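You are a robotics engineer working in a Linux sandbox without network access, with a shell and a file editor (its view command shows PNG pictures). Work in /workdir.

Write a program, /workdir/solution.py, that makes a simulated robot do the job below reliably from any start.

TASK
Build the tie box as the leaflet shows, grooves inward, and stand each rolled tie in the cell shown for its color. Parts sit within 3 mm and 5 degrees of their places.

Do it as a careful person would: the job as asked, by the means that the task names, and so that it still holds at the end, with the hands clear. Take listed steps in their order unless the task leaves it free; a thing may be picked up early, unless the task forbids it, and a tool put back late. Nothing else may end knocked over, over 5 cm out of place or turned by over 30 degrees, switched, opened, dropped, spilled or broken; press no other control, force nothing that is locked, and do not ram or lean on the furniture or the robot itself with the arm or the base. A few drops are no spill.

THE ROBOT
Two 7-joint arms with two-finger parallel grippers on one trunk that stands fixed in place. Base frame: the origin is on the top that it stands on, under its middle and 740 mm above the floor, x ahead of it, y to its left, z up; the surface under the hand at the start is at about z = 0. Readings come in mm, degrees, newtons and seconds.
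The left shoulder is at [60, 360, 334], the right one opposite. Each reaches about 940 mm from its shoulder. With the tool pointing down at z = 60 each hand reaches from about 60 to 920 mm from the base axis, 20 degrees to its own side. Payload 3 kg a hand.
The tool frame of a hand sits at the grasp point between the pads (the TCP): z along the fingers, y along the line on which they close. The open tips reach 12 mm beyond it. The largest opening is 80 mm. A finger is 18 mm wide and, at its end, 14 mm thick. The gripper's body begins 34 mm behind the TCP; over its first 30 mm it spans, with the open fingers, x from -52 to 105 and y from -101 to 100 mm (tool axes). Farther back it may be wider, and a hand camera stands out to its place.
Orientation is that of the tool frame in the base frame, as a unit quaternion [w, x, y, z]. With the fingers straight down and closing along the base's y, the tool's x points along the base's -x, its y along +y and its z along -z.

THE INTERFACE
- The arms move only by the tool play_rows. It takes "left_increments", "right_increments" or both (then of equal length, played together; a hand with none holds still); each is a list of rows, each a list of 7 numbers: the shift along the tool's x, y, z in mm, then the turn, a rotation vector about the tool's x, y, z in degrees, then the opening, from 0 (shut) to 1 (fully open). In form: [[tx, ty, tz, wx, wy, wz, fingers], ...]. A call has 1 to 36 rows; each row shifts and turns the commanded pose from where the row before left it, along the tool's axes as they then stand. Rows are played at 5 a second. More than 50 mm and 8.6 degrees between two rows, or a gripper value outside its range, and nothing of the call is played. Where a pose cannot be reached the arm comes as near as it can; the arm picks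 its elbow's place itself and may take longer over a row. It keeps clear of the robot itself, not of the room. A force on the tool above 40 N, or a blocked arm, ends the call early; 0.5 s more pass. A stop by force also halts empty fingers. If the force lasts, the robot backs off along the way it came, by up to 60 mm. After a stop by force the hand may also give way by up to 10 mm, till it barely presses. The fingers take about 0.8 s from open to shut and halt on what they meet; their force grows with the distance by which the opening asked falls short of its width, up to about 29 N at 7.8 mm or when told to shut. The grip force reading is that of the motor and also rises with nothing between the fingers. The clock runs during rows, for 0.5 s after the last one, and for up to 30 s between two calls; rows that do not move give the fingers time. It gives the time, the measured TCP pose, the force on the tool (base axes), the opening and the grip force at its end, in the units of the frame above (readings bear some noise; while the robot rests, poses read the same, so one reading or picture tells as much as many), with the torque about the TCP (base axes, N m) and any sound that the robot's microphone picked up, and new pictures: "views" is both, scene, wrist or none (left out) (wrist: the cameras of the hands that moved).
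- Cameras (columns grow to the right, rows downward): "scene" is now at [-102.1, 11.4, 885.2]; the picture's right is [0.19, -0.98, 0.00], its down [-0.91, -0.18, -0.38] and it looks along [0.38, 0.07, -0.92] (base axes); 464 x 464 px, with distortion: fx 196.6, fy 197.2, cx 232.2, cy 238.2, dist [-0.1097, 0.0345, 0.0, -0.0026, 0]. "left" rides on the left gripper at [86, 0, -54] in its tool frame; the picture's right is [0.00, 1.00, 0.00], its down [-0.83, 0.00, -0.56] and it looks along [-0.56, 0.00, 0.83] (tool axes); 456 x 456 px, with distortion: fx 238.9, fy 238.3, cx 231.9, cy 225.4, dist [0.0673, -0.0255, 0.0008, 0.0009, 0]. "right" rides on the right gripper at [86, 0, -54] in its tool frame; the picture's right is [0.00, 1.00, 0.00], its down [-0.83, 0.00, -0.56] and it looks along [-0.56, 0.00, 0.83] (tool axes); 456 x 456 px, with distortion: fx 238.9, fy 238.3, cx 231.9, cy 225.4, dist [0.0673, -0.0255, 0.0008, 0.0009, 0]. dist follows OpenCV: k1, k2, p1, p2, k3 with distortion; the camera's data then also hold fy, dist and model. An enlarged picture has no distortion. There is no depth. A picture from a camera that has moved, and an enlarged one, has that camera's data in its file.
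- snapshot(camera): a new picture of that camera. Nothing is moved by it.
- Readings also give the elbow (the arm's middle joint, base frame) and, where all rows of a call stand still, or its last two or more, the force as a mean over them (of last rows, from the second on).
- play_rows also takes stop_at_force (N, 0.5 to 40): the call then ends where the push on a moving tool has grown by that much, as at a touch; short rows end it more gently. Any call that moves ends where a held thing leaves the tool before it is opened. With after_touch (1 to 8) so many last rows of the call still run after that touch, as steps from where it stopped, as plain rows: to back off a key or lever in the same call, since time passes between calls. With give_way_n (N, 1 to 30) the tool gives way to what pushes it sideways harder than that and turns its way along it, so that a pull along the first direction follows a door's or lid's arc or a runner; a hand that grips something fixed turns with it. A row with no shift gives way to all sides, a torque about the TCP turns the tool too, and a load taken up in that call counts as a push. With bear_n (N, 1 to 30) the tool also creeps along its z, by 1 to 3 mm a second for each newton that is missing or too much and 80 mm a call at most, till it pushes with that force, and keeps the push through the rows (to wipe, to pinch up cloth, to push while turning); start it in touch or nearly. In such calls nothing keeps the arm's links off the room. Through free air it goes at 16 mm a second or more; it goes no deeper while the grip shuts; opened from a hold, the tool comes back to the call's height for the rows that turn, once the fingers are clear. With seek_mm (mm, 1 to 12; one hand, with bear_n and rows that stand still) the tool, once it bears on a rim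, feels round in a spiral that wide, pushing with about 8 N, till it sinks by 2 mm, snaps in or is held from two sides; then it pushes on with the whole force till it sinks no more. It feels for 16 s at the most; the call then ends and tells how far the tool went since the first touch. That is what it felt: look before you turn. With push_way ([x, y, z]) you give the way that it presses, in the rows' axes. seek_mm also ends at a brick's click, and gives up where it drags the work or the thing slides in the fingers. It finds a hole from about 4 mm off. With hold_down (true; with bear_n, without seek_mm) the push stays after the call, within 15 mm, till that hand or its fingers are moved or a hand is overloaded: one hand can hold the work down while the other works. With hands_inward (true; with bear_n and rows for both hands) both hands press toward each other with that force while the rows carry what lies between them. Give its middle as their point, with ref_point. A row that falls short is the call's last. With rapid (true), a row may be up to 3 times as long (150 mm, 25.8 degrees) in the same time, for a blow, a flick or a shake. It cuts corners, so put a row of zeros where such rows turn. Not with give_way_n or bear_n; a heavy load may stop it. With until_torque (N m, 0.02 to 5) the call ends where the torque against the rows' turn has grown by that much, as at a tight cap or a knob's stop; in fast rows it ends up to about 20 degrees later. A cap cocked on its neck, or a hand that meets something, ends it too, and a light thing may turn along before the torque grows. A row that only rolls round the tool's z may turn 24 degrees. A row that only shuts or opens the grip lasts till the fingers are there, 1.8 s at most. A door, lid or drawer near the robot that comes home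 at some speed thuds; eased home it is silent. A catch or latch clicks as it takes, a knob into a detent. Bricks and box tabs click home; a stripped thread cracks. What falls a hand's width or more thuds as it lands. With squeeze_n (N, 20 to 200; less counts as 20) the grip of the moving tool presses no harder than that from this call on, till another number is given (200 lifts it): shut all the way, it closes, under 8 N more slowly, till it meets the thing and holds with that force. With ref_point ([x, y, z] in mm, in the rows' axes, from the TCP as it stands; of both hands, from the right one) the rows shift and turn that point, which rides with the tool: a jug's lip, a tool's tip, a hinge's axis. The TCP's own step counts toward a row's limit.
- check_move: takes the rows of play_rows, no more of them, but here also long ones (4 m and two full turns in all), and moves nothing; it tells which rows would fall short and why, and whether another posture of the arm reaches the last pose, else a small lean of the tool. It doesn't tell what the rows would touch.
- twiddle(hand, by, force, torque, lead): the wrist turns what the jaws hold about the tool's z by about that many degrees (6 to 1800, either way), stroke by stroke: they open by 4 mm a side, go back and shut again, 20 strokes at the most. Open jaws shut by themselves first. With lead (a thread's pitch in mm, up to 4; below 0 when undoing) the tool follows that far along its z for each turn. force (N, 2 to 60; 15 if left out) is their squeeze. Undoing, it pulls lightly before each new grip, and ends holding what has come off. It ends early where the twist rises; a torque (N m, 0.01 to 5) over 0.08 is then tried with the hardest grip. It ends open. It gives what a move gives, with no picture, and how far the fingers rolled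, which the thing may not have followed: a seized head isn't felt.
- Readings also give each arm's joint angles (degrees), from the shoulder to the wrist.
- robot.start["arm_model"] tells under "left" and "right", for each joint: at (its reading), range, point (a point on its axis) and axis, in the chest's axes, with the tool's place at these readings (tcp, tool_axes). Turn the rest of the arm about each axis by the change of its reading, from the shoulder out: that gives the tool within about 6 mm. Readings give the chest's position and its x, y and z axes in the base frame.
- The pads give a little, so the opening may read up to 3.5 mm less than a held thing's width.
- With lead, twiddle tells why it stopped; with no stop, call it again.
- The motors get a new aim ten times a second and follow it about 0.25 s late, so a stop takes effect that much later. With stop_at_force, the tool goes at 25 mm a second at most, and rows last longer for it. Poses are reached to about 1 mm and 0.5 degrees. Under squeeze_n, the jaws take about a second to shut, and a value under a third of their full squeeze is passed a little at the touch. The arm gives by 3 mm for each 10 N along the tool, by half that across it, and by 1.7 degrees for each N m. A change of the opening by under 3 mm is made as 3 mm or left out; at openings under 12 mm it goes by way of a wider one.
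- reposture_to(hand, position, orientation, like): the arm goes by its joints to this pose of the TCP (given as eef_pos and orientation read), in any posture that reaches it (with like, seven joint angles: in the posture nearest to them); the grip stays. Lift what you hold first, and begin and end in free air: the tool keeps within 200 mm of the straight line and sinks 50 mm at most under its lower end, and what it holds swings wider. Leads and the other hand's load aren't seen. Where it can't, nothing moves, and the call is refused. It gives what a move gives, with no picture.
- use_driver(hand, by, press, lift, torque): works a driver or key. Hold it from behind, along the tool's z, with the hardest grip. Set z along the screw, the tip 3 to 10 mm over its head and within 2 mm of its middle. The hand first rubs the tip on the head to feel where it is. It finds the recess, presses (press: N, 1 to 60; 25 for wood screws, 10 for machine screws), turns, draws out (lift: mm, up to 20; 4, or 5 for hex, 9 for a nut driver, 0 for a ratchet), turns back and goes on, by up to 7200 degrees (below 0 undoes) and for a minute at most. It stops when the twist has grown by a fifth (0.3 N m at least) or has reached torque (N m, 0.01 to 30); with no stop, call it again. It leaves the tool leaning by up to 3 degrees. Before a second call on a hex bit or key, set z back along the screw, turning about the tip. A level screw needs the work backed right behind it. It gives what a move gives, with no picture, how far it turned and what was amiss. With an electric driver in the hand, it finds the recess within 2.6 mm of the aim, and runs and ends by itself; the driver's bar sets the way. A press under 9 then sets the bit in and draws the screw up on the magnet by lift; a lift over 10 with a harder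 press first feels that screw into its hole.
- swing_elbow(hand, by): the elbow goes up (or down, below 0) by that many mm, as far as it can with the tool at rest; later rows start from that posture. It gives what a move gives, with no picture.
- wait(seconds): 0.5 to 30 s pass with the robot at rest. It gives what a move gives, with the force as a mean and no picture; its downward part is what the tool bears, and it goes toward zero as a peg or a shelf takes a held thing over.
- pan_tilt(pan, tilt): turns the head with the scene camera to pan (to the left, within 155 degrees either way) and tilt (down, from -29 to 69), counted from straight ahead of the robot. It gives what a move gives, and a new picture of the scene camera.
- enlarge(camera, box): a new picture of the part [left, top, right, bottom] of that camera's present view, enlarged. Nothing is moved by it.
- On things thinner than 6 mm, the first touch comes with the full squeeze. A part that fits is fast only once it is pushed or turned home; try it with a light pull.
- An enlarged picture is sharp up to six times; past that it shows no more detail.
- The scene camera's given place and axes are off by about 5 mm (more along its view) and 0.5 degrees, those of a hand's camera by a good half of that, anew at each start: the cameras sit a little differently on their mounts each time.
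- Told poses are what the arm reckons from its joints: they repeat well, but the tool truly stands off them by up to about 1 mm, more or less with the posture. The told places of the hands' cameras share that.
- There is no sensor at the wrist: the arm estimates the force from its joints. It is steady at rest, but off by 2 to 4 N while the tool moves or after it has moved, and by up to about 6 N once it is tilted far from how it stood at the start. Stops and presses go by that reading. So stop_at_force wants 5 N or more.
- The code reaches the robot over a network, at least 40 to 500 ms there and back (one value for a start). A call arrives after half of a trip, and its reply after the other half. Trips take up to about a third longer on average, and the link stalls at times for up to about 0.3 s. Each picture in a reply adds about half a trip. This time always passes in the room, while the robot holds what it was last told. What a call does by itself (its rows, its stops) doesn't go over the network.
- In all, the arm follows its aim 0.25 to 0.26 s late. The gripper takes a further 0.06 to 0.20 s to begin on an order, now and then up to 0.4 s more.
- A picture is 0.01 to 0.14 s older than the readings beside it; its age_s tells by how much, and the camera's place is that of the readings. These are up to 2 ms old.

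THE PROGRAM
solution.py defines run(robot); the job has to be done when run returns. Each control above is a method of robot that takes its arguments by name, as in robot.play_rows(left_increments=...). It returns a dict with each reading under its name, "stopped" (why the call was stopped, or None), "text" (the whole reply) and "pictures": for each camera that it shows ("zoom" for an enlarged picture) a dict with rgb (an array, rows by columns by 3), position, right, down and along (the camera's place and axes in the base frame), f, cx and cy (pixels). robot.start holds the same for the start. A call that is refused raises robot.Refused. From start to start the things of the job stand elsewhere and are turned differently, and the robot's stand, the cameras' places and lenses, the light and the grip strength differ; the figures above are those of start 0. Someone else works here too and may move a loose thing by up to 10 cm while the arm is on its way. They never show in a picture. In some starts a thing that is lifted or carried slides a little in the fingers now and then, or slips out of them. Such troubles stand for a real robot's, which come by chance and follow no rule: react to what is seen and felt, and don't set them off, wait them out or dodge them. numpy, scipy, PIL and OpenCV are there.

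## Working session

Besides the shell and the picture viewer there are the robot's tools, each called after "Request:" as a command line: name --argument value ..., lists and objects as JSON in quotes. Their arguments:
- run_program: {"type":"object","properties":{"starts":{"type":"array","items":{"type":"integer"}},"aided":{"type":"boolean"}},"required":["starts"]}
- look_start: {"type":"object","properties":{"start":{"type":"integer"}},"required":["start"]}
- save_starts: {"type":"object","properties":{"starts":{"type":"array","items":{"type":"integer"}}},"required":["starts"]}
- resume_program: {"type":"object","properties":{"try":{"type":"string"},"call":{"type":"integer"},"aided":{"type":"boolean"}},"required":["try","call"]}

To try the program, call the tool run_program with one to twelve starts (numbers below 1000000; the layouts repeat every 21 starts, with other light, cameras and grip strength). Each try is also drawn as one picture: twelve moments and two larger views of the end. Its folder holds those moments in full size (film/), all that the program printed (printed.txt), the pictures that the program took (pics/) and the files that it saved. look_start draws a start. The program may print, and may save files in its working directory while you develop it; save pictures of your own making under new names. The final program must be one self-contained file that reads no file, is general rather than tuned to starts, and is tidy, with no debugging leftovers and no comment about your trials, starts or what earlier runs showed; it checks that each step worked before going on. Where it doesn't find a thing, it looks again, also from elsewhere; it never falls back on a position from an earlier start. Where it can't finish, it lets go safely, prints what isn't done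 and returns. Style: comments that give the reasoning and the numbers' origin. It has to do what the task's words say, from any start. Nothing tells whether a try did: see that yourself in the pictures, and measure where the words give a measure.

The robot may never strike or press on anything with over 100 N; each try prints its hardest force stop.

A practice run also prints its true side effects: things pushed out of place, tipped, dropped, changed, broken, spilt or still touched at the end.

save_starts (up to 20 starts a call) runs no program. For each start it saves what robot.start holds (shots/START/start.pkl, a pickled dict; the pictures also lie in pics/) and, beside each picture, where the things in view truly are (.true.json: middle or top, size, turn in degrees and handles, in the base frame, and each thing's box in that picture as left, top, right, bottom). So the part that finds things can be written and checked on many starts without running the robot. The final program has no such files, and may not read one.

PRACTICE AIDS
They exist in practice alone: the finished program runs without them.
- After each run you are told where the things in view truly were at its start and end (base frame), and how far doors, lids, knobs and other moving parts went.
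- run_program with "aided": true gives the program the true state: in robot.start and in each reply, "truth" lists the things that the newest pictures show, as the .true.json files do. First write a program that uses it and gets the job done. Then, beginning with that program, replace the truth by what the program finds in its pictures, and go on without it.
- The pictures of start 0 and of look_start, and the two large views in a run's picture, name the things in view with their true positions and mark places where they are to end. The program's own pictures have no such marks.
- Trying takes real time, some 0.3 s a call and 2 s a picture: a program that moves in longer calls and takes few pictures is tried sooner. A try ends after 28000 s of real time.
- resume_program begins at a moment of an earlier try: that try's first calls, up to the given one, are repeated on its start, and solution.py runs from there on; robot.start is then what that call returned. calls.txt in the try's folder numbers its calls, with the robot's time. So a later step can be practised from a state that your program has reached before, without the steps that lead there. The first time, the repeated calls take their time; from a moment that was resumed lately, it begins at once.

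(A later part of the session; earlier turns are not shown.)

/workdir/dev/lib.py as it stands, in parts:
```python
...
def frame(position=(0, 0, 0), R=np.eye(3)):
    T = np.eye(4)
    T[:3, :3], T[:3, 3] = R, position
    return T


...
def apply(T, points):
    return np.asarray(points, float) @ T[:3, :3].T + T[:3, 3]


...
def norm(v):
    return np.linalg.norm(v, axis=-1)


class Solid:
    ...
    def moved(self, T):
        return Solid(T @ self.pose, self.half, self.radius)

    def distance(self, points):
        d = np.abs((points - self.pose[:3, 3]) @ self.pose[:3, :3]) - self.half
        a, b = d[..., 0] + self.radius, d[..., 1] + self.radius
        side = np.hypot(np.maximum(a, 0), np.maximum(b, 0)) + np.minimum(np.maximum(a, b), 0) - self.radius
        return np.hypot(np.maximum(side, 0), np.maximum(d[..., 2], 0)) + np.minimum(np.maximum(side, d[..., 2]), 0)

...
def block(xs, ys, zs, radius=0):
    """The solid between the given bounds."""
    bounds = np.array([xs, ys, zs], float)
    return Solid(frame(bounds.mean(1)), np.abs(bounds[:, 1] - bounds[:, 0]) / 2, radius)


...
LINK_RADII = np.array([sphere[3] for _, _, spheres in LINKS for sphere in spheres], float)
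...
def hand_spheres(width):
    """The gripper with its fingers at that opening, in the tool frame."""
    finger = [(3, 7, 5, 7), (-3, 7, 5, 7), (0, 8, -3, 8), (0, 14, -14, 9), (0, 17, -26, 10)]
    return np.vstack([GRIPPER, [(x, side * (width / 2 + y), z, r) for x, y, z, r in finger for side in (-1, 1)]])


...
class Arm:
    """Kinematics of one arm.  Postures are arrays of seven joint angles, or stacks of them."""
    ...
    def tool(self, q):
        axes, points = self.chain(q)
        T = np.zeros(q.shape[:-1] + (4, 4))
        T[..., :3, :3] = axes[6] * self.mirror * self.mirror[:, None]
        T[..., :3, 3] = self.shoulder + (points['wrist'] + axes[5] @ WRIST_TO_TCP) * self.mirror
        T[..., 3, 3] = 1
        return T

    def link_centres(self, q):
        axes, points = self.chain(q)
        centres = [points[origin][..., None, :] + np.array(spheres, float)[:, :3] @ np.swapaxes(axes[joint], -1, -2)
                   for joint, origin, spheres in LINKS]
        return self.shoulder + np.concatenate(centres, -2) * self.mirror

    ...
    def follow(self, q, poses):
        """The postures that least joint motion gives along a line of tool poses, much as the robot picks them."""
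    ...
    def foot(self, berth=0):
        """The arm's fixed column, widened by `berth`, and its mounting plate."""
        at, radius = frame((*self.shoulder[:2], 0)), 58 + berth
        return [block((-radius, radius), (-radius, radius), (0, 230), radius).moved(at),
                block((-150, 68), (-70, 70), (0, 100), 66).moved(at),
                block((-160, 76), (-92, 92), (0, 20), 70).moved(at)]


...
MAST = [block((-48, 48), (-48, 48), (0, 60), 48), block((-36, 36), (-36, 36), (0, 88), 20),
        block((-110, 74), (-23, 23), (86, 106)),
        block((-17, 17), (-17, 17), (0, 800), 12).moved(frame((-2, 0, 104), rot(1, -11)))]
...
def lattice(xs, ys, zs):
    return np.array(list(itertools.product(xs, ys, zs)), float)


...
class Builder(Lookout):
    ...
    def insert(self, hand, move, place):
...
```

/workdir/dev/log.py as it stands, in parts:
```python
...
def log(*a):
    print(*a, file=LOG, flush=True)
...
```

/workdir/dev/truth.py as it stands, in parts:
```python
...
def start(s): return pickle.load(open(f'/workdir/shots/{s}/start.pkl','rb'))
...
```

View /workdir/tmp/m.png

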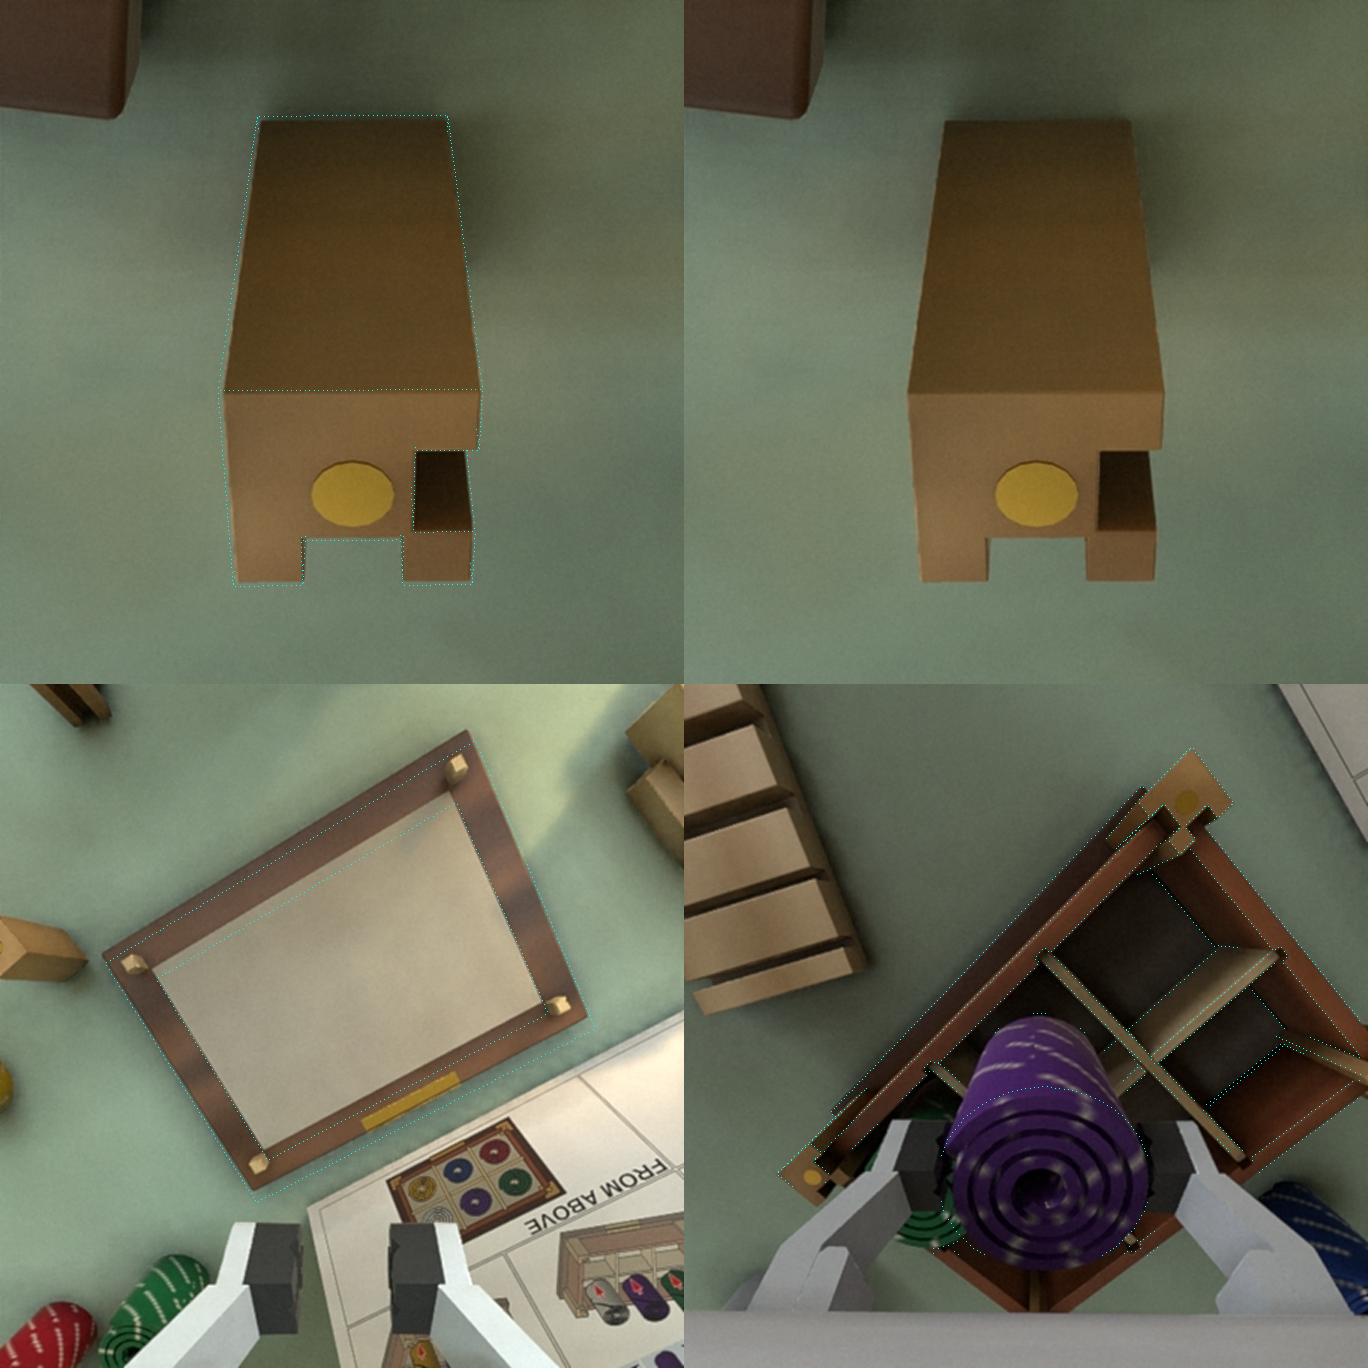

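```bash
cd /workdir && grep -n -B4 -A1 "passed its limit" runs/019_start9/log.txt | grep -v "run_path\|raise\|^--" | cut -c1-130 | head -60; grep -n -A1 "LOWER" runs/019_start9/log.txt | tail -24 | cut -c1-150;  grep -n -B1 "LOWER" runs/019_start2/log.txt | tail -18 | cut -c1-150
```

```text
973-  box 0.89 3076 [-0.36  0.19 -0.46  0.09  0.04 -0.4 ] z -0.46 tilt 0.10
974-#567 t882 rows l 5 [297.8  62.4 140.6] F [0.7 1.  1.3] w 52.0 left joints allow a turn about the tool's z of: [160.0, -160.0] 
975-#568 pic left [0, 0, 456, 456]
976-  box 0.86 3248 [-0.24  0.04 -0.05  0.09  0.05 -0.02] z -0.51 tilt 0.21
977:#569 t886 rows l 4 [297.9  61.8  86.2] F [ 0.6 -0.6 -0.1] w 52.0 left joints allow a turn about the tool's z of: [170.0, -160.
978-TROUBLE Traceback (most recent call last):
980-    return hand.move(*[self.base.pose @ seat @ inv(hand.in_hand) for seat in seats], **options)
981-           ~~~~~~~~~^^^^^^^^^^^^^^^^^^^^^^^^^^^^^^^^^^^^^^^^^^^^^^^^^^^^^^^^^^^^^^^^^^^^^^^^^^^
982-  File "solution.py", line 520, in move
985-
1033-  box 0.92 4104 [-0.17  0.18 -0.24  0.14  0.14 -0.53] z -0.24 tilt 0.20
1034-#606 t961 rows l 5 [298.2  62.  138.4] F [1.1 0.5 1.6] w 51.6 left joints allow a turn about the tool's z of: [310.0, -20.0] 
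1035-#607 pic left [0, 0, 456, 456]
1036-  box 0.90 4068 [0.09 0.16 0.21 0.08 0.02 0.01] z -0.03 tilt 0.27
1037:#608 t965 rows l 4 [297.9  62.5  84.4] F [-0.2 -1.1 -0.6] w 51.6 left joints allow a turn about the tool's z of: [360.0, -20.
1038-TROUBLE Traceback (most recent call last):
1040-    return hand.move(*[self.base.pose @ seat @ inv(hand.in_hand) for seat in seats], **options)
1041-           ~~~~~~~~~^^^^^^^^^^^^^^^^^^^^^^^^^^^^^^^^^^^^^^^^^^^^^^^^^^^^^^^^^^^^^^^^^^^^^^^^^^^
1042-  File "solution.py", line 520, in move
1045-
1092-  box 0.80 3128 [ 0.14 -0.2  -0.29  0.23 -0.02  0.03] z -0.29 tilt 0.23
1093-#643 t1040 rows l 5 [298.2  61.7 138.4] F [ 0.7  0.6 -0.1] w 52.0 left joints allow a turn about the tool's z of: [130.0, -20
1094-#644 pic left [0, 0, 456, 456]
1095-  box 0.78 3116 [-0.04 -0.19  0.42  0.06 -0.01  0.03] z 0.13 tilt 0.29
1096:#645 t1044 rows l 4 [298.7  61.3  84.5] F [ 1.   1.7 -0.1] w 52.0 left joints allow a turn about the tool's z of: [140.0, -20
1097-TROUBLE Traceback (most recent call last):
1099-    return hand.move(*[self.base.pose @ seat @ inv(hand.in_hand) for seat in seats], **options)
1100-           ~~~~~~~~~^^^^^^^^^^^^^^^^^^^^^^^^^^^^^^^^^^^^^^^^^^^^^^^^^^^^^^^^^^^^^^^^^^^^^^^^^^^
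1101-  File "solution.py", line 520, in move
1104-
1254-  box 0.89 3504 [ 0.36  0.64  0.31  0.06  0.01 -0.52] z 0.31 tilt 0.06
1255-#758 t1262 rows l 5 [304.9  -8.4 138.4] F [1.7 0.5 2. ] w 52.0 left joints allow a turn about the tool's z of: [150.0, -170.0
1256-#759 pic left [0, 0, 456, 456]
1257-  box 0.81 2952 [-0.22  0.2  -0.18  0.03 -0.02 -0.05] z 0.13 tilt 0.09
1258:#760 t1266 rows l 4 [304.2  -8.3  84.3] F [1.3 0.7 0. ] w 52.0 left joints allow a turn about the tool's z of: [190.0, -220.0
1259-TROUBLE Traceback (most recent call last):
1261-    return hand.move(*[self.base.pose @ seat @ inv(hand.in_hand) for seat in seats], **options)
1262-           ~~~~~~~~~^^^^^^^^^^^^^^^^^^^^^^^^^^^^^^^^^^^^^^^^^^^^^^^^^^^^^^^^^^^^^^^^^^^^^^^^^^^
1263-  File "solution.py", line 520, in move
1266-
--
674:LOWER (0, 0) -0.7 [-0.1 -1.1  4.4] False
675-#401 pic right [0, 0, 456, 456]
--
733:LOWER (0, 0) -0.2 [ 0.4 -0.4  6.2] False
734-#430 pic right [0, 0, 456, 456]
--
944:LOWER (0, 0) 0.2 [ 1.2 -0.7  1.1] True
945-#544 pic right [0, 0, 456, 456]
--
1159:LOWER (0, 0) -0.1 [1.5 1.9 1.4] True
1160-#686 pic left [0, 0, 456, 456]
--
1195:LOWER (0, 0) 0.4 [ 0.5 -1.2  0.5] True
1196-#714 pic right [0, 0, 456, 456]
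--
1225:LOWER (0, 0) 0.9 [-0.1 -1.8  1.1] True
1226-#735 pic right [0, 0, 456, 456]
--
1317:LOWER (0, 0) -0.3 [-0.7  0.5  1.8] True
1318-#794 pic left [0, 0, 456, 456]
--
1348:LOWER (0, 0) 0.0 [ 1.3 -0.9  1.8] True
1349-#816 pic left [0, 0, 456, 456]
--
1233-#743 t1187 rows l 4 [341.8 244.5  85.4] F [ 0.4  1.2 -1.3] w 51.3 left joints allow a turn about the tool's z of: [210.0, -110.0] STOP
1234:LOWER (0, 0) -0.3 [ 0.4  1.2 -1.3] True
--
1267-#769 t1234 rows r 4 [334.  174.1  83.4] F [-1.1 -0.1  0.2] w 52.1 right joints allow a turn about the tool's z of: [50.0, -350.0] STOP
1268:LOWER (0, 0) -0.2 [-1.1 -0.1  0.2] True
--
1300-#793 t1274 rows r 4 [325.6 102.8  83.9] F [-2.4 -2.   4. ] w 51.7 right joints allow a turn about the tool's z of: [220.0, -180.0] 
1301:LOWER (0, 0) 0.5 [-2.4 -2.   4. ] False
--
1335-#820 t1325 rows l 4 [271.9 252.2  87.2] F [-0.7  1.6 -0.1] w 51.3 left joints allow a turn about the tool's z of: [200.0, -120.0] STOP
1336:LOWER (0, 0) -0.0 [-0.7  1.6 -0.1] True
--
1364-#840 t1355 rows l 4 [263.9 182.9  86.7] F [-0.4  0.6 -1.5] w 51.3 left joints allow a turn about the tool's z of: [200.0, -120.0] STOP
1365:LOWER (0, 0) -0.3 [-0.4  0.6 -1.5] True
--
1396-#864 t1397 rows r 4 [254.9 110.5  86.1] F [-1.3 -2.7  4.7] w 52.1 right joints allow a turn about the tool's z of: [120.0, -270.0] 
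1397:LOWER (0, 0) -0.4 [-1.3 -2.7  4.7] False
```

```bash
cd /workdir && sed -n 1352,1384p runs/019_start9/log.txt | cut -c1-160; for s in 2 9 17; do grep "seat long wall\|seat short wall" runs/019_start$s/log.txt | cut -c1-100 | awk 'NR%3==0' | head -24; echo; done
```

```text
#817 t1373 rows l 2 [375.3  -3.2  87. ] F [ 1.4 -0.9  1.2] w 57.6 left joints allow a turn about the tool's z of: [250.0, -140.0] 
#818 t1374 rows l 5 [374.9  -3.1 179.5] F [ 1.1  0.7 -1.2] w 57.6 left joints allow a turn about the tool's z of: [220.0, -120.0] 
#819 pic left [0, 0, 456, 456]
  box 0.92 3448 [-0.87 -0.19 -0.03 -0.14  0.1   0.02] z 0.12 tilt 0.10
  seat yellow tie 0.76 True [ 2. -1.  0. -0.  0. -0.]
#820 t1377 rep l [354.  -4. 234.] [ 34.   5.  15. 126.   6.  70.  16.]  
#822 pic left [51, 0, 398, 347]
  box 0.93 4080 [ 0.56 -0.22 -0.11  0.01  0.02 -0.02] z -0.11 tilt 0.02
  seat corner post 0.95 True [-0.43 -0.45  0.08 -0.21 -0.15 -1.74]
  seat corner post 0.93 True [-0.78 -0.2  -0.39 -0.01  0.16 -0.98]
  seat corner post 0.96 True [-0.67 -0.63  0.08 -0.57  0.22 -0.12]
  seat corner post 0.86 True [-0.98 -0.83 -0.4  -0.17 -0.01 -2.88]
  seat long wall 0.96 True [-0.06  1.06 -1.39  1.54  0.36 -0.33]
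  seat long wall 0.97 True [ 0.03 -1.25  1.74 -0.98 -0.22  0.09]
  seat short wall 0.98 True [ 0.34 -0.38 -0.55  0.21  0.27 -0.11]
  seat short wall 1.00 True [-0.02 -0.01 -2.3   2.1   0.03  0.15]
  seat long divider 1.00 True [-0.83  0.16  1.63 -0.08 -0.31  0.05]
  seat cross divider 1.00 True [ 0.34  0.03 -0.4  -0.12  0.04 -0.  ]
  seat cross divider 1.00 True [-0.36  0.31 -0.07 -0.04 -0.05 -0.03]
  seat green tie 0.69 True [ 0.  -0.5  0.  -0.   0.  -0. ]
  seat purple tie 0.69 True [-0.5 -0.   0.   0.  -0.  -0. ]
  seat white tie 0.66 True [ 2.   0.5 -0.   0.  -0.   0. ]
  seat red tie 0.72 True [ 2.  0. -0. -0. -0. -0.]
  seat blue tie 0.69 True [ 0.5  1.  -0.  -0.   0.  -0. ]
  seat yellow tie 0.76 True [ 2. -1. -0. -0.  0. -0.]
TROUBLE Traceback (most recent call last):
  File "solution.py", line 1636, in adjust
    hand, grasp, (posture, above) = self.approach(grasps, width, [thing], 72)
                                    ~~~~~~~~~~~~~^^^^^^^^^^^^^^^^^^^^^^^^^^^^
  File "solution.py", line 1063, in approach
    raise Trouble('no hand can reach there')
<run_path>.Trouble: no hand can reach there

  seat long wall 1.00 True [-0.29 -0.51  0.23  0.05 -0.08  0.17]
  seat short wall 0.98 True [ 0.04 -0.3   0.39  0.03 -0.01 -0.29]
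  seat short wall 0.91 True [-0.1  -0.15  0.52 -0.15 -0.06 -0.26]
  seat long wall 0.99 True [-0.31 -0.11 -0.41  0.93 -0.25  0.34]
  seat long wall 0.90 True [ 0.21  0.81  0.78  1.45 -0.18  0.14]
  seat short wall 0.99 True [-0.74 -0.33 -0.47  0.55 -0.07 -0.27]
  seat short wall 0.94 True [-0.11  1.73  1.13  1.19 -0.04  0.23]
  seat long wall 0.98 True [-0.22  0.21 -1.25  1.69 -0.33  0.31]
  seat long wall 0.97 True [ 0.41  1.09  1.57  1.96 -0.25  0.03]
  seat short wall 1.00 True [ 0.84  0.   -1.53  1.5  -0.02 -0.1 ]
  seat long wall 0.98 True [ 0.69  0.92  1.69  1.88 -0.21  0.01]
  seat short wall 1.00 True [ 0.79  0.18 -1.7   1.61 -0.05 -0.08]
  seat short wall 0.92 True [-0.38  0.53  0.55 -0.37 -0.05  0.15]
  seat long wall 0.99 True [ 0.36  0.06  0.34 -0.    0.07 -0.17]
  seat short wall 0.91 True [ 0.87  0.48 -1.48  1.8  -0.1   0.08]
  seat long wall 0.98 True [-0.43 -0.23 -0.16  0.33 -0.17  0.  ]
  seat long wall 0.99 True [0.51 0.1  0.68 0.57 0.06 0.09]
  seat short wall 0.99 True [-0.7   0.37 -0.09  0.25 -0.05  0.01]

  seat long wall 0.99 True [ 1.03 -0.29  0.12  0.    0.08  0.07]
  seat short wall 1.00 True [ 0.03 -0.64 -0.33  0.06  0.02  0.12]
  seat short wall 0.99 True [ 0.33 -0.74 -0.35  0.13 -0.03  0.07]
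  seat long wall 0.95 True [ 0.56 -1.08  1.32 -1.2  -0.01  0.04]
  seat long wall 1.00 True [ 0.28 -0.28 -0.96  1.09 -0.02 -0.07]
  seat short wall 1.00 True [ 0.25 -0.41 -0.53  0.39 -0.08  0.47]
  seat short wall 1.00 True [ 0.86 -0.64 -0.34  0.09  0.08 -0.16]
  seat long wall 0.98 True [-0.06  1.33  2.29  1.7   0.03 -0.02]
  seat long wall 0.96 True [-0.07  0.11 -1.58  1.66  0.04 -0.  ]
  seat short wall 1.00 True [-0.06 -0.23 -0.94  0.73 -0.1   0.43]
  seat long wall 0.96 True [-0.15  0.22 -1.84  1.92  0.11 -0.08]
  seat short wall 1.00 True [ 0.02 -0.15 -1.09  0.86 -0.08  0.45]
  seat short wall 0.99 True [ 0.55 -0.59 -0.28  0.01  0.05 -0.26]
  seat long wall 0.99 True [-0.24 -0.16  0.27  0.05  0.01 -0.08]
  seat short wall 0.99 True [-0.13 -0.6  -0.37  0.12  0.16 -0.15]
  seat long wall 0.98 True [ 0.21 -0.22  0.32  0.04 -0.01 -0.03]
  seat short wall 0.99 True [ 0.11 -0.53 -0.48  0.19  0.18 -0.02]
  seat long wall 0.97 True [-0.14 -1.3   0.98 -0.98 -0.1   0.11]
  seat long wall 0.98 True [ 0.18  0.57 -0.84  1.01  0.15 -0.15]
  seat short wall 0.99 True [-0.04 -0.23 -1.9   1.75  0.01  0.03]
  seat short wall 0.99 True [ 0.34 -0.47 -0.37  0.08  0.27 -0.05]
  seat long wall 1.00 True [ 0.21 -1.22  1.73 -1.07 -0.18  0.01]
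  seat long wall 0.96 True [-0.06  1.06 -1.39  1.54  0.36 -0.33]
  seat short wall 1.00 True [-0.02 -0.01 -2.3   2.1   0.03  0.15]

  seat long wall 1.00 True [-0.26  0.11 -0.11 -0.04 -0.14  0.16]
  seat short wall 1.00 True [ 0.46 -0.67 -0.04  0.04 -0.04 -0.19]
  seat short wall 0.99 True [ 0.17 -0.74  0.02  0.04 -0.08 -0.16]
  seat long wall 0.99 True [-0.67  1.02 -1.05  0.78 -0.17  0.2 ]
  seat long wall 0.98 True [ 0.02  0.66  0.69  0.52 -0.19 -0.04]
  seat short wall 0.99 True [ 0.34 -0.45 -0.91  0.54  0.2   0.05]
  seat short wall 0.99 True [ 0.07 -0.17  0.   -0.15 -0.08 -0.11]
  seat long wall 0.98 True [-0.39  0.62 -1.85  1.7  -0.32  0.16]
  seat long wall 0.98 True [ 0.46  0.82  1.2   1.69 -0.08 -0.12]
  seat short wall 1.00 True [ 0.21 -0.07 -1.56  1.06  0.16 -0.1 ]
  seat long wall 0.97 True [ 0.55  0.78  1.29  1.51 -0.08 -0.08]
  seat short wall 0.97 True [ 0.24 -0.13 -1.64  1.16  0.16 -0.08]
  seat short wall 0.99 True [ 0.43 -0.22  0.09 -0.21 -0.   -0.15]
  seat long wall 0.98 True [ 0.    0.41 -1.05  0.84  0.19 -0.01]
  seat long wall 0.98 True [ 0.75  0.87  1.55  1.65 -0.14 -0.12]
  seat short wall 1.00 True [ 0.16 -0.01 -2.19  1.71  0.15 -0.11]
  seat short wall 1.00 True [ 0.42 -0.25  0.2  -0.29 -0.01 -0.16]
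```

```bash
cd /workdir && cat > tmp/body2.py <<'EOF'
import sys,re,glob; sys.path.insert(0,'dev')
from replay import *
st=start(0)
arms={'l':Arm('left',st),'r':Arm('right',st)}
def parse(v): return np.array([float(x) for x in v.split()])
def box(a): return block((-155,72),(-95,95),(0,141)).moved(frame((*a.shoulder[:2],0)))
body=lattice(np.linspace(-23,23,3),np.linspace(-101,101,21),np.linspace(-110,-34,5))
rows=[]
for f in sorted(glob.glob('runs/01[0-9]_start*/log.txt')):
    q={}
    for line in open(f):
        ok=None
        m=re.match(r'#(\d+) t\d+ rep (\w) \[(.*?)\] \[(.*?)\]',line)
        if m: h=m[2]; q[h]=qq=parse(m[4]); ok=True
        m=re.match(r'#(\d+) t\d+ rows (\w) \d+ \[(.*?)\]',line)
        if m and m[2] in q:
            h=m[2]; a=arms[h]; T=a.tool(q[h]); 
            if norm(T[:3,3]-parse(m[3]))>130: continue
            T[:3,3]=parse(m[3]); qq=a.follow(q[h],[T])[0]; ok='meet the robot' not in line
        m=re.match(r'#(\d+) reposture_to REFUSED.*\[(.*?)\]',line)
        if m:
            qq=parse(m[2]); ok=False
            h=min(q,key=lambda k:norm(q[k]-qq)) if q else 'l'
        if ok is None or len(qq)!=7 or not np.isfinite(qq).all(): continue
        a=arms[h]; o=arms['l' if h=='r' else 'r']; T=a.tool(qq); hs=hand_spheres(30); c=apply(T,hs[:,:3]); L=a.link_centres(qq)
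        rows.append((f[5:-8],line.split()[0],h,ok,box(o).distance(apply(T,body)).min(),(box(o).distance(c)-hs[:,3]).min(),(box(o).distance(L)-LINK_RADII).min(),box(a).distance(apply(T,body)).min(),(box(a).distance(c)-hs[:,3]).min(),(box(a).distance(L[12:])-LINK_RADII[12:]).min(),T[:3,3],qq))
def pr(r): print(r[0],r[1],r[2],r[3],np.array(r[4:10]).round(),r[10].round(),r[11].round())
print('refused'); [pr(r) for r in rows if not r[3] and not ('019_start4' in r[0] or '019_start2' in r[0] and r[4]<20)]
for k in 5,6,8,9:
    print('accepted',k); seen=set(); n=0
    for r in sorted([r for r in rows if r[3]],key=lambda r:r[k]):
        key=(r[0],tuple((r[10]/30).round()))
        if key not in seen and n<5: seen.add(key); n+=1; pr(r)
EOF
OMP_NUM_THREADS=1 python tmp/body2.py
```

```text
refused
012_start17 #32 r False [115. 124. 184. 427. 442. 433.] [289. 206. 181.] [ 60.  29.  14. 100. -23.  69. -35.]
012_start17 #34 r False [115. 124. 184. 427. 442. 433.] [289. 206. 181.] [ 60.  29.  14. 100. -23.  69. -35.]
012_start17 #37 r False [115. 124. 184. 427. 442. 433.] [289. 206. 181.] [ 60.  29.  14. 100. -23.  69. -35.]
012_start9 #230 l False [126. 121. 217. 629. 631. 395.] [ 246. -457.  217.] [ 70.  66.  19.  35. -13.  70.  82.]
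012_start9 #233 l False [126. 121. 217. 629. 631. 395.] [ 246. -457.  217.] [ 70.  66.  19.  35. -13.  70.  82.]
012_start9 #235 l False [133. 124. 225. 624. 626. 408.] [ 241. -450.  228.] [ 69.  61.  17.  42. -11.  68.  81.]
014_start9 #242 l False [515. 506. 517. 156. 166. 168.] [399. 238. 135.] [ -8.  -5.  15. 162. -94.   1. -33.]
019_start17 #345 l False [615. 617. 541. 165. 174. 159.] [407. 366. 132.] [-31.  -6.  17. 164. -97.   1. -49.]
019_start17 #577 l False [ 27.  31. 138. 516. 522. 400.] [ 186. -379.  126.] [74. 49. -4. 81. 65. 59. 61.]
019_start17 #580 l False [ 27.  31. 138. 516. 522. 400.] [ 186. -379.  126.] [74. 49. -4. 81. 65. 59. 61.]
019_start17 #592 l False [ 46.  36. 149. 536. 537. 392.] [ 186. -378.  126.] [67. 56.  5. 68. 49. 70. 61.]
019_start17 #594 l False [ 46.  36. 149. 536. 537. 392.] [ 186. -378.  126.] [67. 56.  5. 68. 49. 70. 61.]
019_start17 #605 l False [ 27.  31. 138. 516. 522. 396.] [ 186. -379.  126.] [64. 50. 10. 82. 55. 53. 64.]
019_start17 #608 l False [ 27.  31. 138. 516. 522. 396.] [ 186. -379.  126.] [64. 50. 10. 82. 55. 53. 64.]
019_start17 #620 l False [ 46.  36. 149. 536. 537. 395.] [ 186. -378.  126.] [75. 57. -9. 67. 60. 76. 58.]
019_start17 #622 l False [ 46.  36. 149. 536. 537. 395.] [ 186. -378.  126.] [75. 57. -9. 67. 60. 76. 58.]
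019_start17 #634 l False [ 46.  36. 149. 536. 537. 388.] [ 186. -378.  126.] [60. 57. 16. 69. 40. 67. 64.]
019_start17 #636 l False [ 46.  36. 149. 536. 537. 388.] [ 186. -378.  126.] [60. 57. 16. 69. 40. 67. 64.]
019_start2 #580 l False [668. 666. 539. 266. 230. 260.] [468. 415. 225.] [-27. -16.  36. 161.  88.  -1. -53.]
019_start7 #184 r False [  7.   7. 112. 489. 489. 371.] [212. 297. 116.] [  44.   39.   32.  111.  -25.   20. -192.]
019_start7 #220 r False [  8.   8. 113. 506. 504. 390.] [212. 297. 116.] [  52.   37.   25.  106.  -20.   32. -194.]
019_start7 #257 r False [  7.   6. 111. 491. 490. 358.] [212. 297. 115.] [  35.   44.   41.  109.  -41.   24. -181.]
019_start7 #264 r False [152. 163. 258. 557. 552. 441.] [281. 308. 257.] [  35.   34.   44.   96.  -34.   51. -144.]
019_start7 #265 r False [ 94. 104. 202. 558. 524. 413.] [251. 306. 205.] [  33.   36.   46.  104.  -36.   39. -164.]
019_start7 #303 r False [  8.   8. 113. 505. 503. 386.] [211. 296. 117.] [  43.   41.   35.  105.  -32.   34. -187.]
accepted 5
014_start2 #207 r True [ -2.  -2.  70. 328. 328. 265.] [ 44. 164. 100.] [-18. -50. 122. 124.  -7.  45. -64.]
014_start2 #202 r True [ -4.  -2.  77. 331. 331. 271.] [ 47. 166. 115.] [-17. -49. 120. 124.  -8.  46. -65.]
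014_start2 #208 r True [ -2.  -2.  76. 329. 329. 269.] [ 43. 164. 111.] [-17. -49. 120. 124.  -8.  46. -65.]
019_start4 #150 r True [  3.   4.  75. 318. 322. 329.] [102. 154.  53.] [ 81.  27.   1. 127.  31.  37.  46.]
019_start9 #382 r True [ 94.   7.  89. 389. 392. 365.] [238. 216.  45.] [ 73.  36.  -0. 114.   0.  30.  96.]
accepted 6
017_start9 #517 r True [ 63.  29.  62. 395. 400. 369.] [209. 226.  45.] [ 75.  36.   1. 113.  -1.  32. -79.]
017_start9 #357 r True [ 59.  36.  67. 433. 437. 378.] [221. 263.  48.] [ 65.  41.  11. 104. -13.  37. -73.]
019_start9 #299 r True [ 59.  36.  67. 433. 438. 377.] [222. 264.  49.] [ 60.  42.  16. 103. -18.  38. -69.]
019_start9 #414 r True [ 64.  42.  69. 361. 366. 340.] [196. 195.  45.] [ 74.  32.   2. 121.  -3.  27. -77.]
017_start9 #463 r True [ 63.  42.  69. 360. 366. 340.] [195. 194.  45.] [ 79.  32.  -2. 122.   3.  26. -81.]
accepted 8
017_start9 #154 r True [579. 579. 386.  46.  23. 121.] [ 175. -414.   55.] [ 89.  55. -66. 166.  52.  73. -52.]
014_start9 #149 r True [579. 579. 386.  47.  23. 122.] [ 175. -414.   56.] [ 89.  55. -67. 166.  51.  73. -52.]
019_start9 #156 r True [579. 579. 391.  49.  24. 123.] [ 176. -413.   56.] [ 88.  54. -67. 166.  51.  73. -51.]
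014_start9 #150 r True [578. 578. 386.  47.  28. 136.] [ 174. -413.  111.] [102.  57. -83. 169.  43.  82. -52.]
017_start9 #155 r True [579. 579. 386.  48.  29. 136.] [ 175. -413.  111.] [102.  57. -83. 169.  43.  82. -52.]
accepted 9
019_start2 #457 l True [658. 668. 567.  47.  51.  58.] [298. 468.  52.] [-116.   39.   44.  159. -135.   -4. -156.]
019_start2 #455 l True [657. 667. 563.  68.  77.  97.] [298. 467. 116.] [-120.   19.   54.  163. -129.  -19. -152.]
019_start2 #577 l True [581. 588. 536.  53.  62.  99.] [261. 406.  45.] [-20.  12.  25. 165. 128.  -7.  22.]
014_start9 #435 l True [495. 498. 540. 100. 103. 121.] [289. 312.  45.] [  28.   15.  -34.  162. -119.  -10.  -89.]
017_start9 #154 r True [579. 579. 386.  46.  23. 121.] [ 175. -414.   55.] [ 89.  55. -66. 166.  52.  73. -52.]
```

```bash
cd /workdir && cat > tmp/body3.py <<'EOF'
import sys,re,glob; sys.path.insert(0,'dev')
from replay import *
st=start(0)
arms={'l':Arm('left',st),'r':Arm('right',st)}
def parse(v): return np.array([float(x) for x in v.split()])
rows=[]
hs=hand_spheres(30)
def sph(a,q): return np.vstack([np.c_[a.link_centres(q),LINK_RADII],np.c_[apply(a.tool(q),hs[:,:3]),hs[:,3]]])
for f in sorted(glob.glob('runs/01[2-9]_start*/log.txt')):
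    q={}
    for line in open(f):
        ok=None
        m=re.match(r'#(\d+) t\d+ rep (\w) \[(.*?)\] \[(.*?)\]',line)
        if m: h=m[2]; q[h]=qq=parse(m[4]); ok=True
        m=re.match(r'#(\d+) t\d+ rows (\w) \d+ \[(.*?)\]',line)
        if m and m[2] in q:
            h=m[2]; a=arms[h]; T=a.tool(q[h]); 
            if norm(T[:3,3]-parse(m[3]))>130: continue
            T[:3,3]=parse(m[3]); qq=a.follow(q[h],[T])[0]; ok='meet the robot' not in line
            if not ok: continue
        m=re.match(r'#(\d+) reposture_to REFUSED.*\[(.*?)\]',line)
        if m:
            qq=parse(m[2]); ok=False
            h=min(q,key=lambda k:norm(q[k]-qq)) if q else 'l'
        if ok is None or len(qq)!=7 or not np.isfinite(qq).all() or len(q)<2: continue
        k='l' if h=='r' else 'r'; A=sph(arms[h],qq); B=sph(arms[k],q[k])
        d=norm(A[:,None,:3]-B[None,:,:3])-A[:,3][:,None]-B[:,3][None]
        mast=np.min([s.distance(A[:,:3])-A[:,3] for s in MAST],0); col=arms[k].foot()[0].distance(A[:,:3])-A[:,3]
        i,j=np.unravel_index(d.argmin(),d.shape)
        rows.append((f[5:-8],line.split()[0],h,ok,d.min(),i,j,mast.min(),mast.argmin(),col.min(),col.argmin(),arms[h].tool(qq)[:3,3],qq,q[k]))
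def pr(r): print(r[0],r[1],r[2],r[3],'arm %.0f (%d,%d) mast %.0f (%d) col %.0f (%d)'%r[4:11],r[11].round(),r[12].round(),r[13][:2])
print('refused'); [pr(r) for r in rows if not r[3]]
for k in 4,7,9:
    print('accepted',k); seen=set(); n=0
    for r in sorted([r for r in rows if r[3]],key=lambda r:r[k]):
        key=(r[0],tuple((r[11]/30).round()))
        if key not in seen and n<(12 if k==4 else 5): seen.add(key); n+=1; pr(r)
EOF
OMP_NUM_THREADS=1 python tmp/body3.py
```

```text
refused
012_start17 #32 r False arm 40 (17,2) mast 160 (10) col 140 (25) [289. 206. 181.] [ 60.  29.  14. 100. -23.  69. -35.] [-34. -36.]
012_start17 #34 r False arm 40 (17,2) mast 160 (10) col 140 (25) [289. 206. 181.] [ 60.  29.  14. 100. -23.  69. -35.] [-34. -36.]
012_start17 #37 r False arm 40 (17,2) mast 160 (10) col 140 (25) [289. 206. 181.] [ 60.  29.  14. 100. -23.  69. -35.] [-34. -36.]
012_start9 #230 l False arm 18 (16,2) mast 83 (10) col 71 (43) [ 246. -457.  217.] [ 70.  66.  19.  35. -13.  70.  82.] [ -5. -36.]
012_start9 #233 l False arm 18 (16,2) mast 83 (10) col 71 (43) [ 246. -457.  217.] [ 70.  66.  19.  35. -13.  70.  82.] [ -5. -36.]
012_start9 #235 l False arm 26 (16,2) mast 90 (10) col 71 (43) [ 241. -450.  228.] [ 69.  61.  17.  42. -11.  68.  81.] [ -5. -36.]
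014_start9 #242 l False arm 471 (2,2) mast 238 (2) col 547 (2) [399. 238. 135.] [ -8.  -5.  15. 162. -94.   1. -33.] [ -5. -36.]
019_start17 #345 l False arm 480 (2,2) mast 255 (2) col 556 (2) [407. 366. 132.] [-31.  -6.  17. 164. -97.   1. -49.] [ -5. -36.]
019_start17 #577 l False arm 48 (43,3) mast 99 (10) col 43 (43) [ 186. -379.  126.] [74. 49. -4. 81. 65. 59. 61.] [ -5. -36.]
019_start17 #580 l False arm 48 (43,3) mast 99 (10) col 43 (43) [ 186. -379.  126.] [74. 49. -4. 81. 65. 59. 61.] [ -5. -36.]
019_start17 #592 l False arm 47 (43,3) mast 121 (10) col 41 (43) [ 186. -378.  126.] [67. 56.  5. 68. 49. 70. 61.] [ -5. -36.]
019_start17 #594 l False arm 47 (43,3) mast 121 (10) col 41 (43) [ 186. -378.  126.] [67. 56.  5. 68. 49. 70. 61.] [ -5. -36.]
019_start17 #605 l False arm 48 (43,3) mast 132 (10) col 43 (43) [ 186. -379.  126.] [64. 50. 10. 82. 55. 53. 64.] [ -5. -36.]
019_start17 #608 l False arm 48 (43,3) mast 132 (10) col 43 (43) [ 186. -379.  126.] [64. 50. 10. 82. 55. 53. 64.] [ -5. -36.]
019_start17 #620 l False arm 47 (43,3) mast 92 (10) col 41 (43) [ 186. -378.  126.] [75. 57. -9. 67. 60. 76. 58.] [ -5. -36.]
019_start17 #622 l False arm 47 (43,3) mast 92 (10) col 41 (43) [ 186. -378.  126.] [75. 57. -9. 67. 60. 76. 58.] [ -5. -36.]
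019_start17 #634 l False arm 47 (43,3) mast 145 (10) col 41 (43) [ 186. -378.  126.] [60. 57. 16. 69. 40. 67. 64.] [ -5. -36.]
019_start17 #636 l False arm 47 (43,3) mast 145 (10) col 41 (43) [ 186. -378.  126.] [60. 57. 16. 69. 40. 67. 64.] [ -5. -36.]
019_start2 #580 l False arm 442 (10,10) mast 221 (10) col 554 (2) [468. 415. 225.] [-27. -16.  36. 161.  88.  -1. -53.] [ -5. -36.]
019_start7 #264 r False arm 10 (27,2) mast 214 (15) col 100 (26) [281. 308. 257.] [  35.   34.   44.   96.  -34.   51. -144.] [-106.  -20.]
019_start7 #265 r False arm 19 (27,2) mast 201 (15) col 49 (26) [251. 306. 205.] [  33.   36.   46.  104.  -36.   39. -164.] [-106.  -20.]
accepted 4
012_start9 #234 l True arm 13 (43,0) mast 93 (10) col 73 (43) [ 231. -440.  241.] [70. 56. 14. 49. -7. 67. 79.] [ -5. -36.]
012_start9 #232 l True arm 14 (43,0) mast 102 (10) col 77 (43) [ 234. -430.  248.] [69. 52. 14. 55. -7. 65. 78.] [ -5. -36.]
012_start9 #231 l True arm 16 (43,1) mast 128 (10) col 84 (43) [ 244. -368.  260.] [67. 38. 11. 76. -3. 61. 75.] [ -5. -36.]
019_start4 #198 r True arm 23 (27,4) mast 149 (10) col 35 (26) [241. 318. 164.] [  62.   34.   14.  100.   -7.   37. -193.] [-106.  -20.]
017_start2 #217 r True arm 25 (24,4) mast 119 (10) col 14 (26) [215. 310. 129.] [  73.   33.    4.  111.   -0.   16. -187.] [-106.  -20.]
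012_start9 #229 l True arm 26 (43,2) mast 158 (10) col 109 (43) [ 257. -285.  263.] [65. 24.  8. 97.  2. 56. 72.] [ -5. -36.]
019_start2 #264 r True arm 27 (27,4) mast 163 (10) col 38 (26) [239. 295. 165.] [  58.   31.   18.  104.  -11.   37. -182.] [-106.  -20.]
019_start2 #157 r True arm 27 (27,4) mast 133 (10) col 38 (26) [238. 294. 165.] [  71.   30.    4.  105.    0.   36. -189.] [-106.  -20.]
019_start4 #191 r True arm 28 (24,4) mast 143 (10) col 33 (26) [240. 321. 127.] [  63.   38.   13.   99.   -8.   34. -193.] [-106.  -20.]
019_start4 #199 l True arm 28 (4,24) mast 256 (9) col 595 (5) [-91. 764. 425.] [-106.  -20.   -4.  125.   -1.   80.    1.] [63. 38.]
019_start4 #196 l True arm 29 (4,24) mast 257 (9) col 595 (5) [-88. 766. 426.] [-106.  -20.   -3.  125.   -1.   80.    1.] [63. 38.]
019_start2 #257 r True arm 32 (24,4) mast 154 (10) col 32 (26) [229. 291. 119.] [  60.   35.   16.  106.  -13.   32. -180.] [-106.  -20.]
accepted 7
019_start17 #186 r True arm 209 (24,4) mast 14 (42) col 187 (26) [142.  26.  51.] [ 72.  14.   5. 156.  -6.  10. -99.] [-106.  -20.]
017_start9 #397 r True arm 226 (20,5) mast 17 (38) col 235 (42) [191.  37.  59.] [ 63.  15.   7. 152.  -7.  14. -18.] [-106.  -20.]
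014_start9 #416 r True arm 229 (20,2) mast 18 (38) col 281 (42) [192. -12.  61.] [ 68.  10.   1. 160.  -1.  10. -25.] [-34. -36.]
019_start9 #334 r True arm 227 (20,5) mast 18 (38) col 236 (42) [192.  37.  59.] [ 56.  15.  12. 152. -12.  14. -16.] [-106.  -20.]
014_start2 #148 l True arm 100 (27,2) mast 23 (38) col 160 (26) [ 51. -71. 219.] [129. -17. -43. 155.  15.  29. 104.] [ -5. -36.]
accepted 9
017_start2 #217 r True arm 25 (24,4) mast 119 (10) col 14 (26) [215. 310. 129.] [  73.   33.    4.  111.   -0.   16. -187.] [-106.  -20.]
019_start2 #257 r True arm 32 (24,4) mast 154 (10) col 32 (26) [229. 291. 119.] [  60.   35.   16.  106.  -13.   32. -180.] [-106.  -20.]
019_start16 #39 r True arm 33 (26,4) mast 86 (16) col 33 (26) [191. 239. 190.] [  76.   16.    1.  127.  -20.   18. -145.] [-106.  -20.]
019_start4 #191 r True arm 28 (24,4) mast 143 (10) col 33 (26) [240. 321. 127.] [  63.   38.   13.   99.   -8.   34. -193.] [-106.  -20.]
019_start4 #198 r True arm 23 (27,4) mast 149 (10) col 35 (26) [241. 318. 164.] [  62.   34.   14.  100.   -7.   37. -193.] [-106.  -20.]
```

```bash
cd /workdir && cat > tmp/body4.py <<'EOF'
import sys,re,glob; sys.path.insert(0,'dev')
from replay import *
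st=start(0)
arms={'l':Arm('left',st),'r':Arm('right',st)}
def parse(v): return np.array([float(x) for x in v.split()])
def box(a): return block((-155,72),(-80,80),(0,141)).moved(frame((*a.shoulder[:2],0)))
body=lattice(np.linspace(-52,105,17),np.linspace(-101,101,21),[-64,-34])
rows=[]; hs=hand_spheres(66)
for f in sorted(glob.glob('runs/01[2-9]_start*/log.txt')):
    q={}
    for line in open(f):
        ok=None
        m=re.match(r'#(\d+) t\d+ rep (\w) \[(.*?)\] \[(.*?)\]',line)
        if m: h=m[2]; q[h]=qq=parse(m[4]); ok=True; kind='rep'
        m=re.match(r'#(\d+) t\d+ rows (\w) \d+ \[(.*?)\]',line)
        if m and m[2] in q:
            h=m[2]; a=arms[h]; T=a.tool(q[h]); kind='rows'
            if norm(T[:3,3]-parse(m[3]))>130: continue
            T[:3,3]=parse(m[3]); qq=a.follow(q[h],[T])[0]; ok='meet the robot' not in line
        m=re.match(r'#(\d+) reposture_to REFUSED.*\[(.*?)\]',line)
        if m:
            qq=parse(m[2]); ok=False; kind='rep'
            h=min(q,key=lambda k:norm(q[k]-qq)) if q else 'l'
        if ok is None or len(qq)!=7 or not np.isfinite(qq).all(): continue
        a=arms[h]; o=arms['l' if h=='r' else 'r']; T=a.tool(qq); c=apply(T,hs[:,:3]); B=apply(T,body)
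        d=box(o).distance(c)-hs[:,3]
        rows.append((f[5:-8],line.split()[0],h,ok,box(o).distance(B).min(),o.foot()[0].distance(B).min(),d.min(),d.argmin(),np.min([s.distance(B) for s in MAST]),T[:3,3],T[:3,0],T[:3,2],kind))
def pr(r): print(r[0],r[1],r[2],r[3],r[12],np.array(r[4:9]).round(),r[9].round(),'x',r[10],'z',r[11])
print('refused'); [pr(r) for r in rows if not r[3] and r[6]<80 and r[0] not in('019_start4','019_start2')]
for k in 4,5,6,8:
    print('accepted',k); seen=set(); n=0
    for r in sorted([r for r in rows if r[3]],key=lambda r:r[k]):
        key=(r[0],tuple((r[9]/30).round()),r[12])
        if key not in seen and n<7: seen.add(key); n+=1; pr(r)
EOF
OMP_NUM_THREADS=1 python tmp/body4.py
```

```text
refused
019_start17 #577 l False rep [ 25.   0.  22.  24. 264.] [ 186. -379.  126.] x [-0.56 -0.32  0.77] z [-0.66 -0.38 -0.64]
019_start17 #580 l False rep [ 25.   0.  22.  24. 264.] [ 186. -379.  126.] x [-0.56 -0.32  0.77] z [-0.66 -0.38 -0.64]
019_start17 #592 l False rep [ 45.  17.  31.  24. 278.] [ 186. -378.  126.] x [-0.62 -0.17  0.77] z [-0.74 -0.2  -0.64]
019_start17 #594 l False rep [ 45.  17.  31.  24. 278.] [ 186. -378.  126.] x [-0.62 -0.17  0.77] z [-0.74 -0.2  -0.64]
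019_start17 #605 l False rep [ 25.   1.  22.  24. 264.] [ 186. -379.  126.] x [-0.56 -0.32  0.77] z [-0.66 -0.38 -0.64]
019_start17 #608 l False rep [ 25.   1.  22.  24. 264.] [ 186. -379.  126.] x [-0.56 -0.32  0.77] z [-0.66 -0.38 -0.64]
019_start17 #620 l False rep [ 45.  18.  31.  24. 278.] [ 186. -378.  126.] x [-0.62 -0.17  0.77] z [-0.74 -0.2  -0.64]
019_start17 #622 l False rep [ 45.  18.  31.  24. 278.] [ 186. -378.  126.] x [-0.62 -0.17  0.77] z [-0.74 -0.2  -0.64]
019_start17 #634 l False rep [ 45.  18.  31.  24. 278.] [ 186. -378.  126.] x [-0.62 -0.17  0.77] z [-0.74 -0.2  -0.64]
019_start17 #636 l False rep [ 45.  18.  31.  24. 278.] [ 186. -378.  126.] x [-0.62 -0.17  0.77] z [-0.74 -0.2  -0.64]
019_start7 #184 r False rows [ 11. -23.  12.   3. 199.] [212. 297. 116.] x [-0.19  0.92  0.33] z [-0.08  0.33 -0.94]
019_start7 #220 r False rows [  9. -23.   9.   3. 207.] [212. 297. 116.] x [-0.2   0.96  0.18] z [-0.03  0.17 -0.98]
019_start7 #257 r False rows [  9. -22.  10.   3. 200.] [212. 297. 115.] x [-0.18  0.93  0.33] z [-0.07  0.33 -0.94]
019_start7 #303 r False rows [ 10. -25.  10.   3. 206.] [211. 296. 117.] x [-0.2   0.96  0.18] z [-0.03  0.18 -0.98]
accepted 4
017_start9 #601 l True rows [-20.   9.  26.  20.  30.] [  50. -165.   67.] x [-0.49 -0.86  0.17] z [-0.08 -0.15 -0.99]
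017_start9 #600 l True rows [-20.   9.  27.  20.  30.] [  50. -165.   66.] x [-0.49 -0.86  0.17] z [-0.08 -0.15 -0.99]
019_start9 #559 l True rows [-9. 14. 35.  3. 19.] [  50. -164.   68.] x [-0.8  -0.49  0.34] z [-0.3  -0.17 -0.94]
019_start2 #810 l True rows [ -7.  -1.   9.  15. 217.] [ 233. -325.   69.] x [-0.23 -0.83  0.5 ] z [-0.13 -0.49 -0.86]
019_start16 #141 l True rows [-5. 42. 39. 15. 86.] [ 137. -160.   51.] x [ 0.75 -0.66  0.01] z [ 0.   -0.02 -1.  ]
019_start16 #142 l True rows [ 1. 42. 43. 15. 92.] [ 138. -160.  106.] x [ 0.75 -0.66  0.01] z [ 0.   -0.02 -1.  ]
019_start2 #703 r True rows [  3.  31.  50.   3. 146.] [229. 202.  57.] x [0.1  1.   0.02] z [ 0.01  0.02 -1.  ]
accepted 5
019_start7 #300 r True rep [ 19. -24.  19.   3. 209.] [211. 298. 127.] x [-0.2   0.96  0.18] z [-0.03  0.18 -0.98]
019_start7 #224 r True rows [ 57. -17.  37.  23. 219.] [212. 296. 165.] x [-0.2   0.96  0.18] z [-0.03  0.17 -0.98]
019_start2 #804 l True rep [ 10.  -4.  18.  15. 222.] [ 230. -326.  122.] x [-0.23 -0.83  0.5 ] z [-0.13 -0.49 -0.86]
019_start2 #808 l True rows [ 14.  -1.  22.  15. 222.] [ 233. -325.  124.] x [-0.23 -0.83  0.5 ] z [-0.13 -0.49 -0.86]
019_start2 #810 l True rows [ -7.  -1.   9.  15. 217.] [ 233. -325.   69.] x [-0.23 -0.83  0.5 ] z [-0.13 -0.49 -0.86]
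017_start2 #217 r True rep [  8.   0.  18.   3. 240.] [215. 310. 129.] x [0.11 0.93 0.34] z [ 0.05  0.34 -0.94]
017_start2 #220 r True rows [  5.   3.  15.   3. 239.] [218. 310. 126.] x [0.11 0.93 0.34] z [ 0.05  0.34 -0.94]
accepted 6
019_start2 #810 l True rows [ -7.  -1.   9.  15. 217.] [ 233. -325.   69.] x [-0.23 -0.83  0.5 ] z [-0.13 -0.49 -0.86]
014_start2 #202 r True rep [10. 35. 12.  3. 32.] [ 47. 166. 115.] x [ 0.64 -0.02  0.77] z [ 0.76 -0.02 -0.64]
014_start2 #208 r True rows [12. 37. 13.  3. 30.] [ 43. 164. 111.] x [ 0.64 -0.02  0.77] z [ 0.76 -0.02 -0.64]
014_start2 #207 r True rows [13. 37. 13.  3. 29.] [ 44. 164. 100.] x [ 0.64 -0.02  0.77] z [ 0.76 -0.02 -0.64]
017_start2 #220 r True rows [  5.   3.  15.   3. 239.] [218. 310. 126.] x [0.11 0.93 0.34] z [ 0.05  0.34 -0.94]
019_start17 #193 r True rows [ 12.  26.  16.   3. 200.] [245. 262.  85.] x [-0.  1. -0.] z [-0.01 -0.   -1.  ]
019_start17 #197 r True rows [ 12.  26.  16.   3. 200.] [245. 262.  69.] x [-0.  1. -0.] z [-0.01 -0.   -1.  ]
accepted 8
014_start2 #152 l True rep [250. 251. 279.   3. -14.] [ 53.  70. 219.] x [-0.81  0.47  0.35] z [-0.31  0.18 -0.93]
014_start17 #74 l True rep [250. 251. 279.   3. -14.] [ 52.  70. 220.] x [-0.8   0.47  0.36] z [-0.31  0.18 -0.93]
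017_start17 #73 l True rep [250. 251. 279.   3. -14.] [ 52.  70. 220.] x [-0.8   0.47  0.36] z [-0.31  0.18 -0.93]
017_start2 #159 l True rep [250. 251. 279.   3. -14.] [ 52.  70. 220.] x [-0.8   0.47  0.36] z [-0.31  0.18 -0.93]
012_start9 #126 r True rep [250. 251. 279.  15. -14.] [ 53. -70. 219.] x [-0.81 -0.47  0.35] z [-0.31 -0.18 -0.93]
014_start2 #148 l True rep [165. 119. 177.   3. -13.] [ 51. -71. 219.] x [-0.81 -0.47  0.36] z [-0.31 -0.18 -0.93]
014_start17 #70 l True rep [167. 120. 179.   3. -12.] [ 55. -72. 221.] x [-0.8  -0.47  0.36] z [-0.31 -0.19 -0.93]
```

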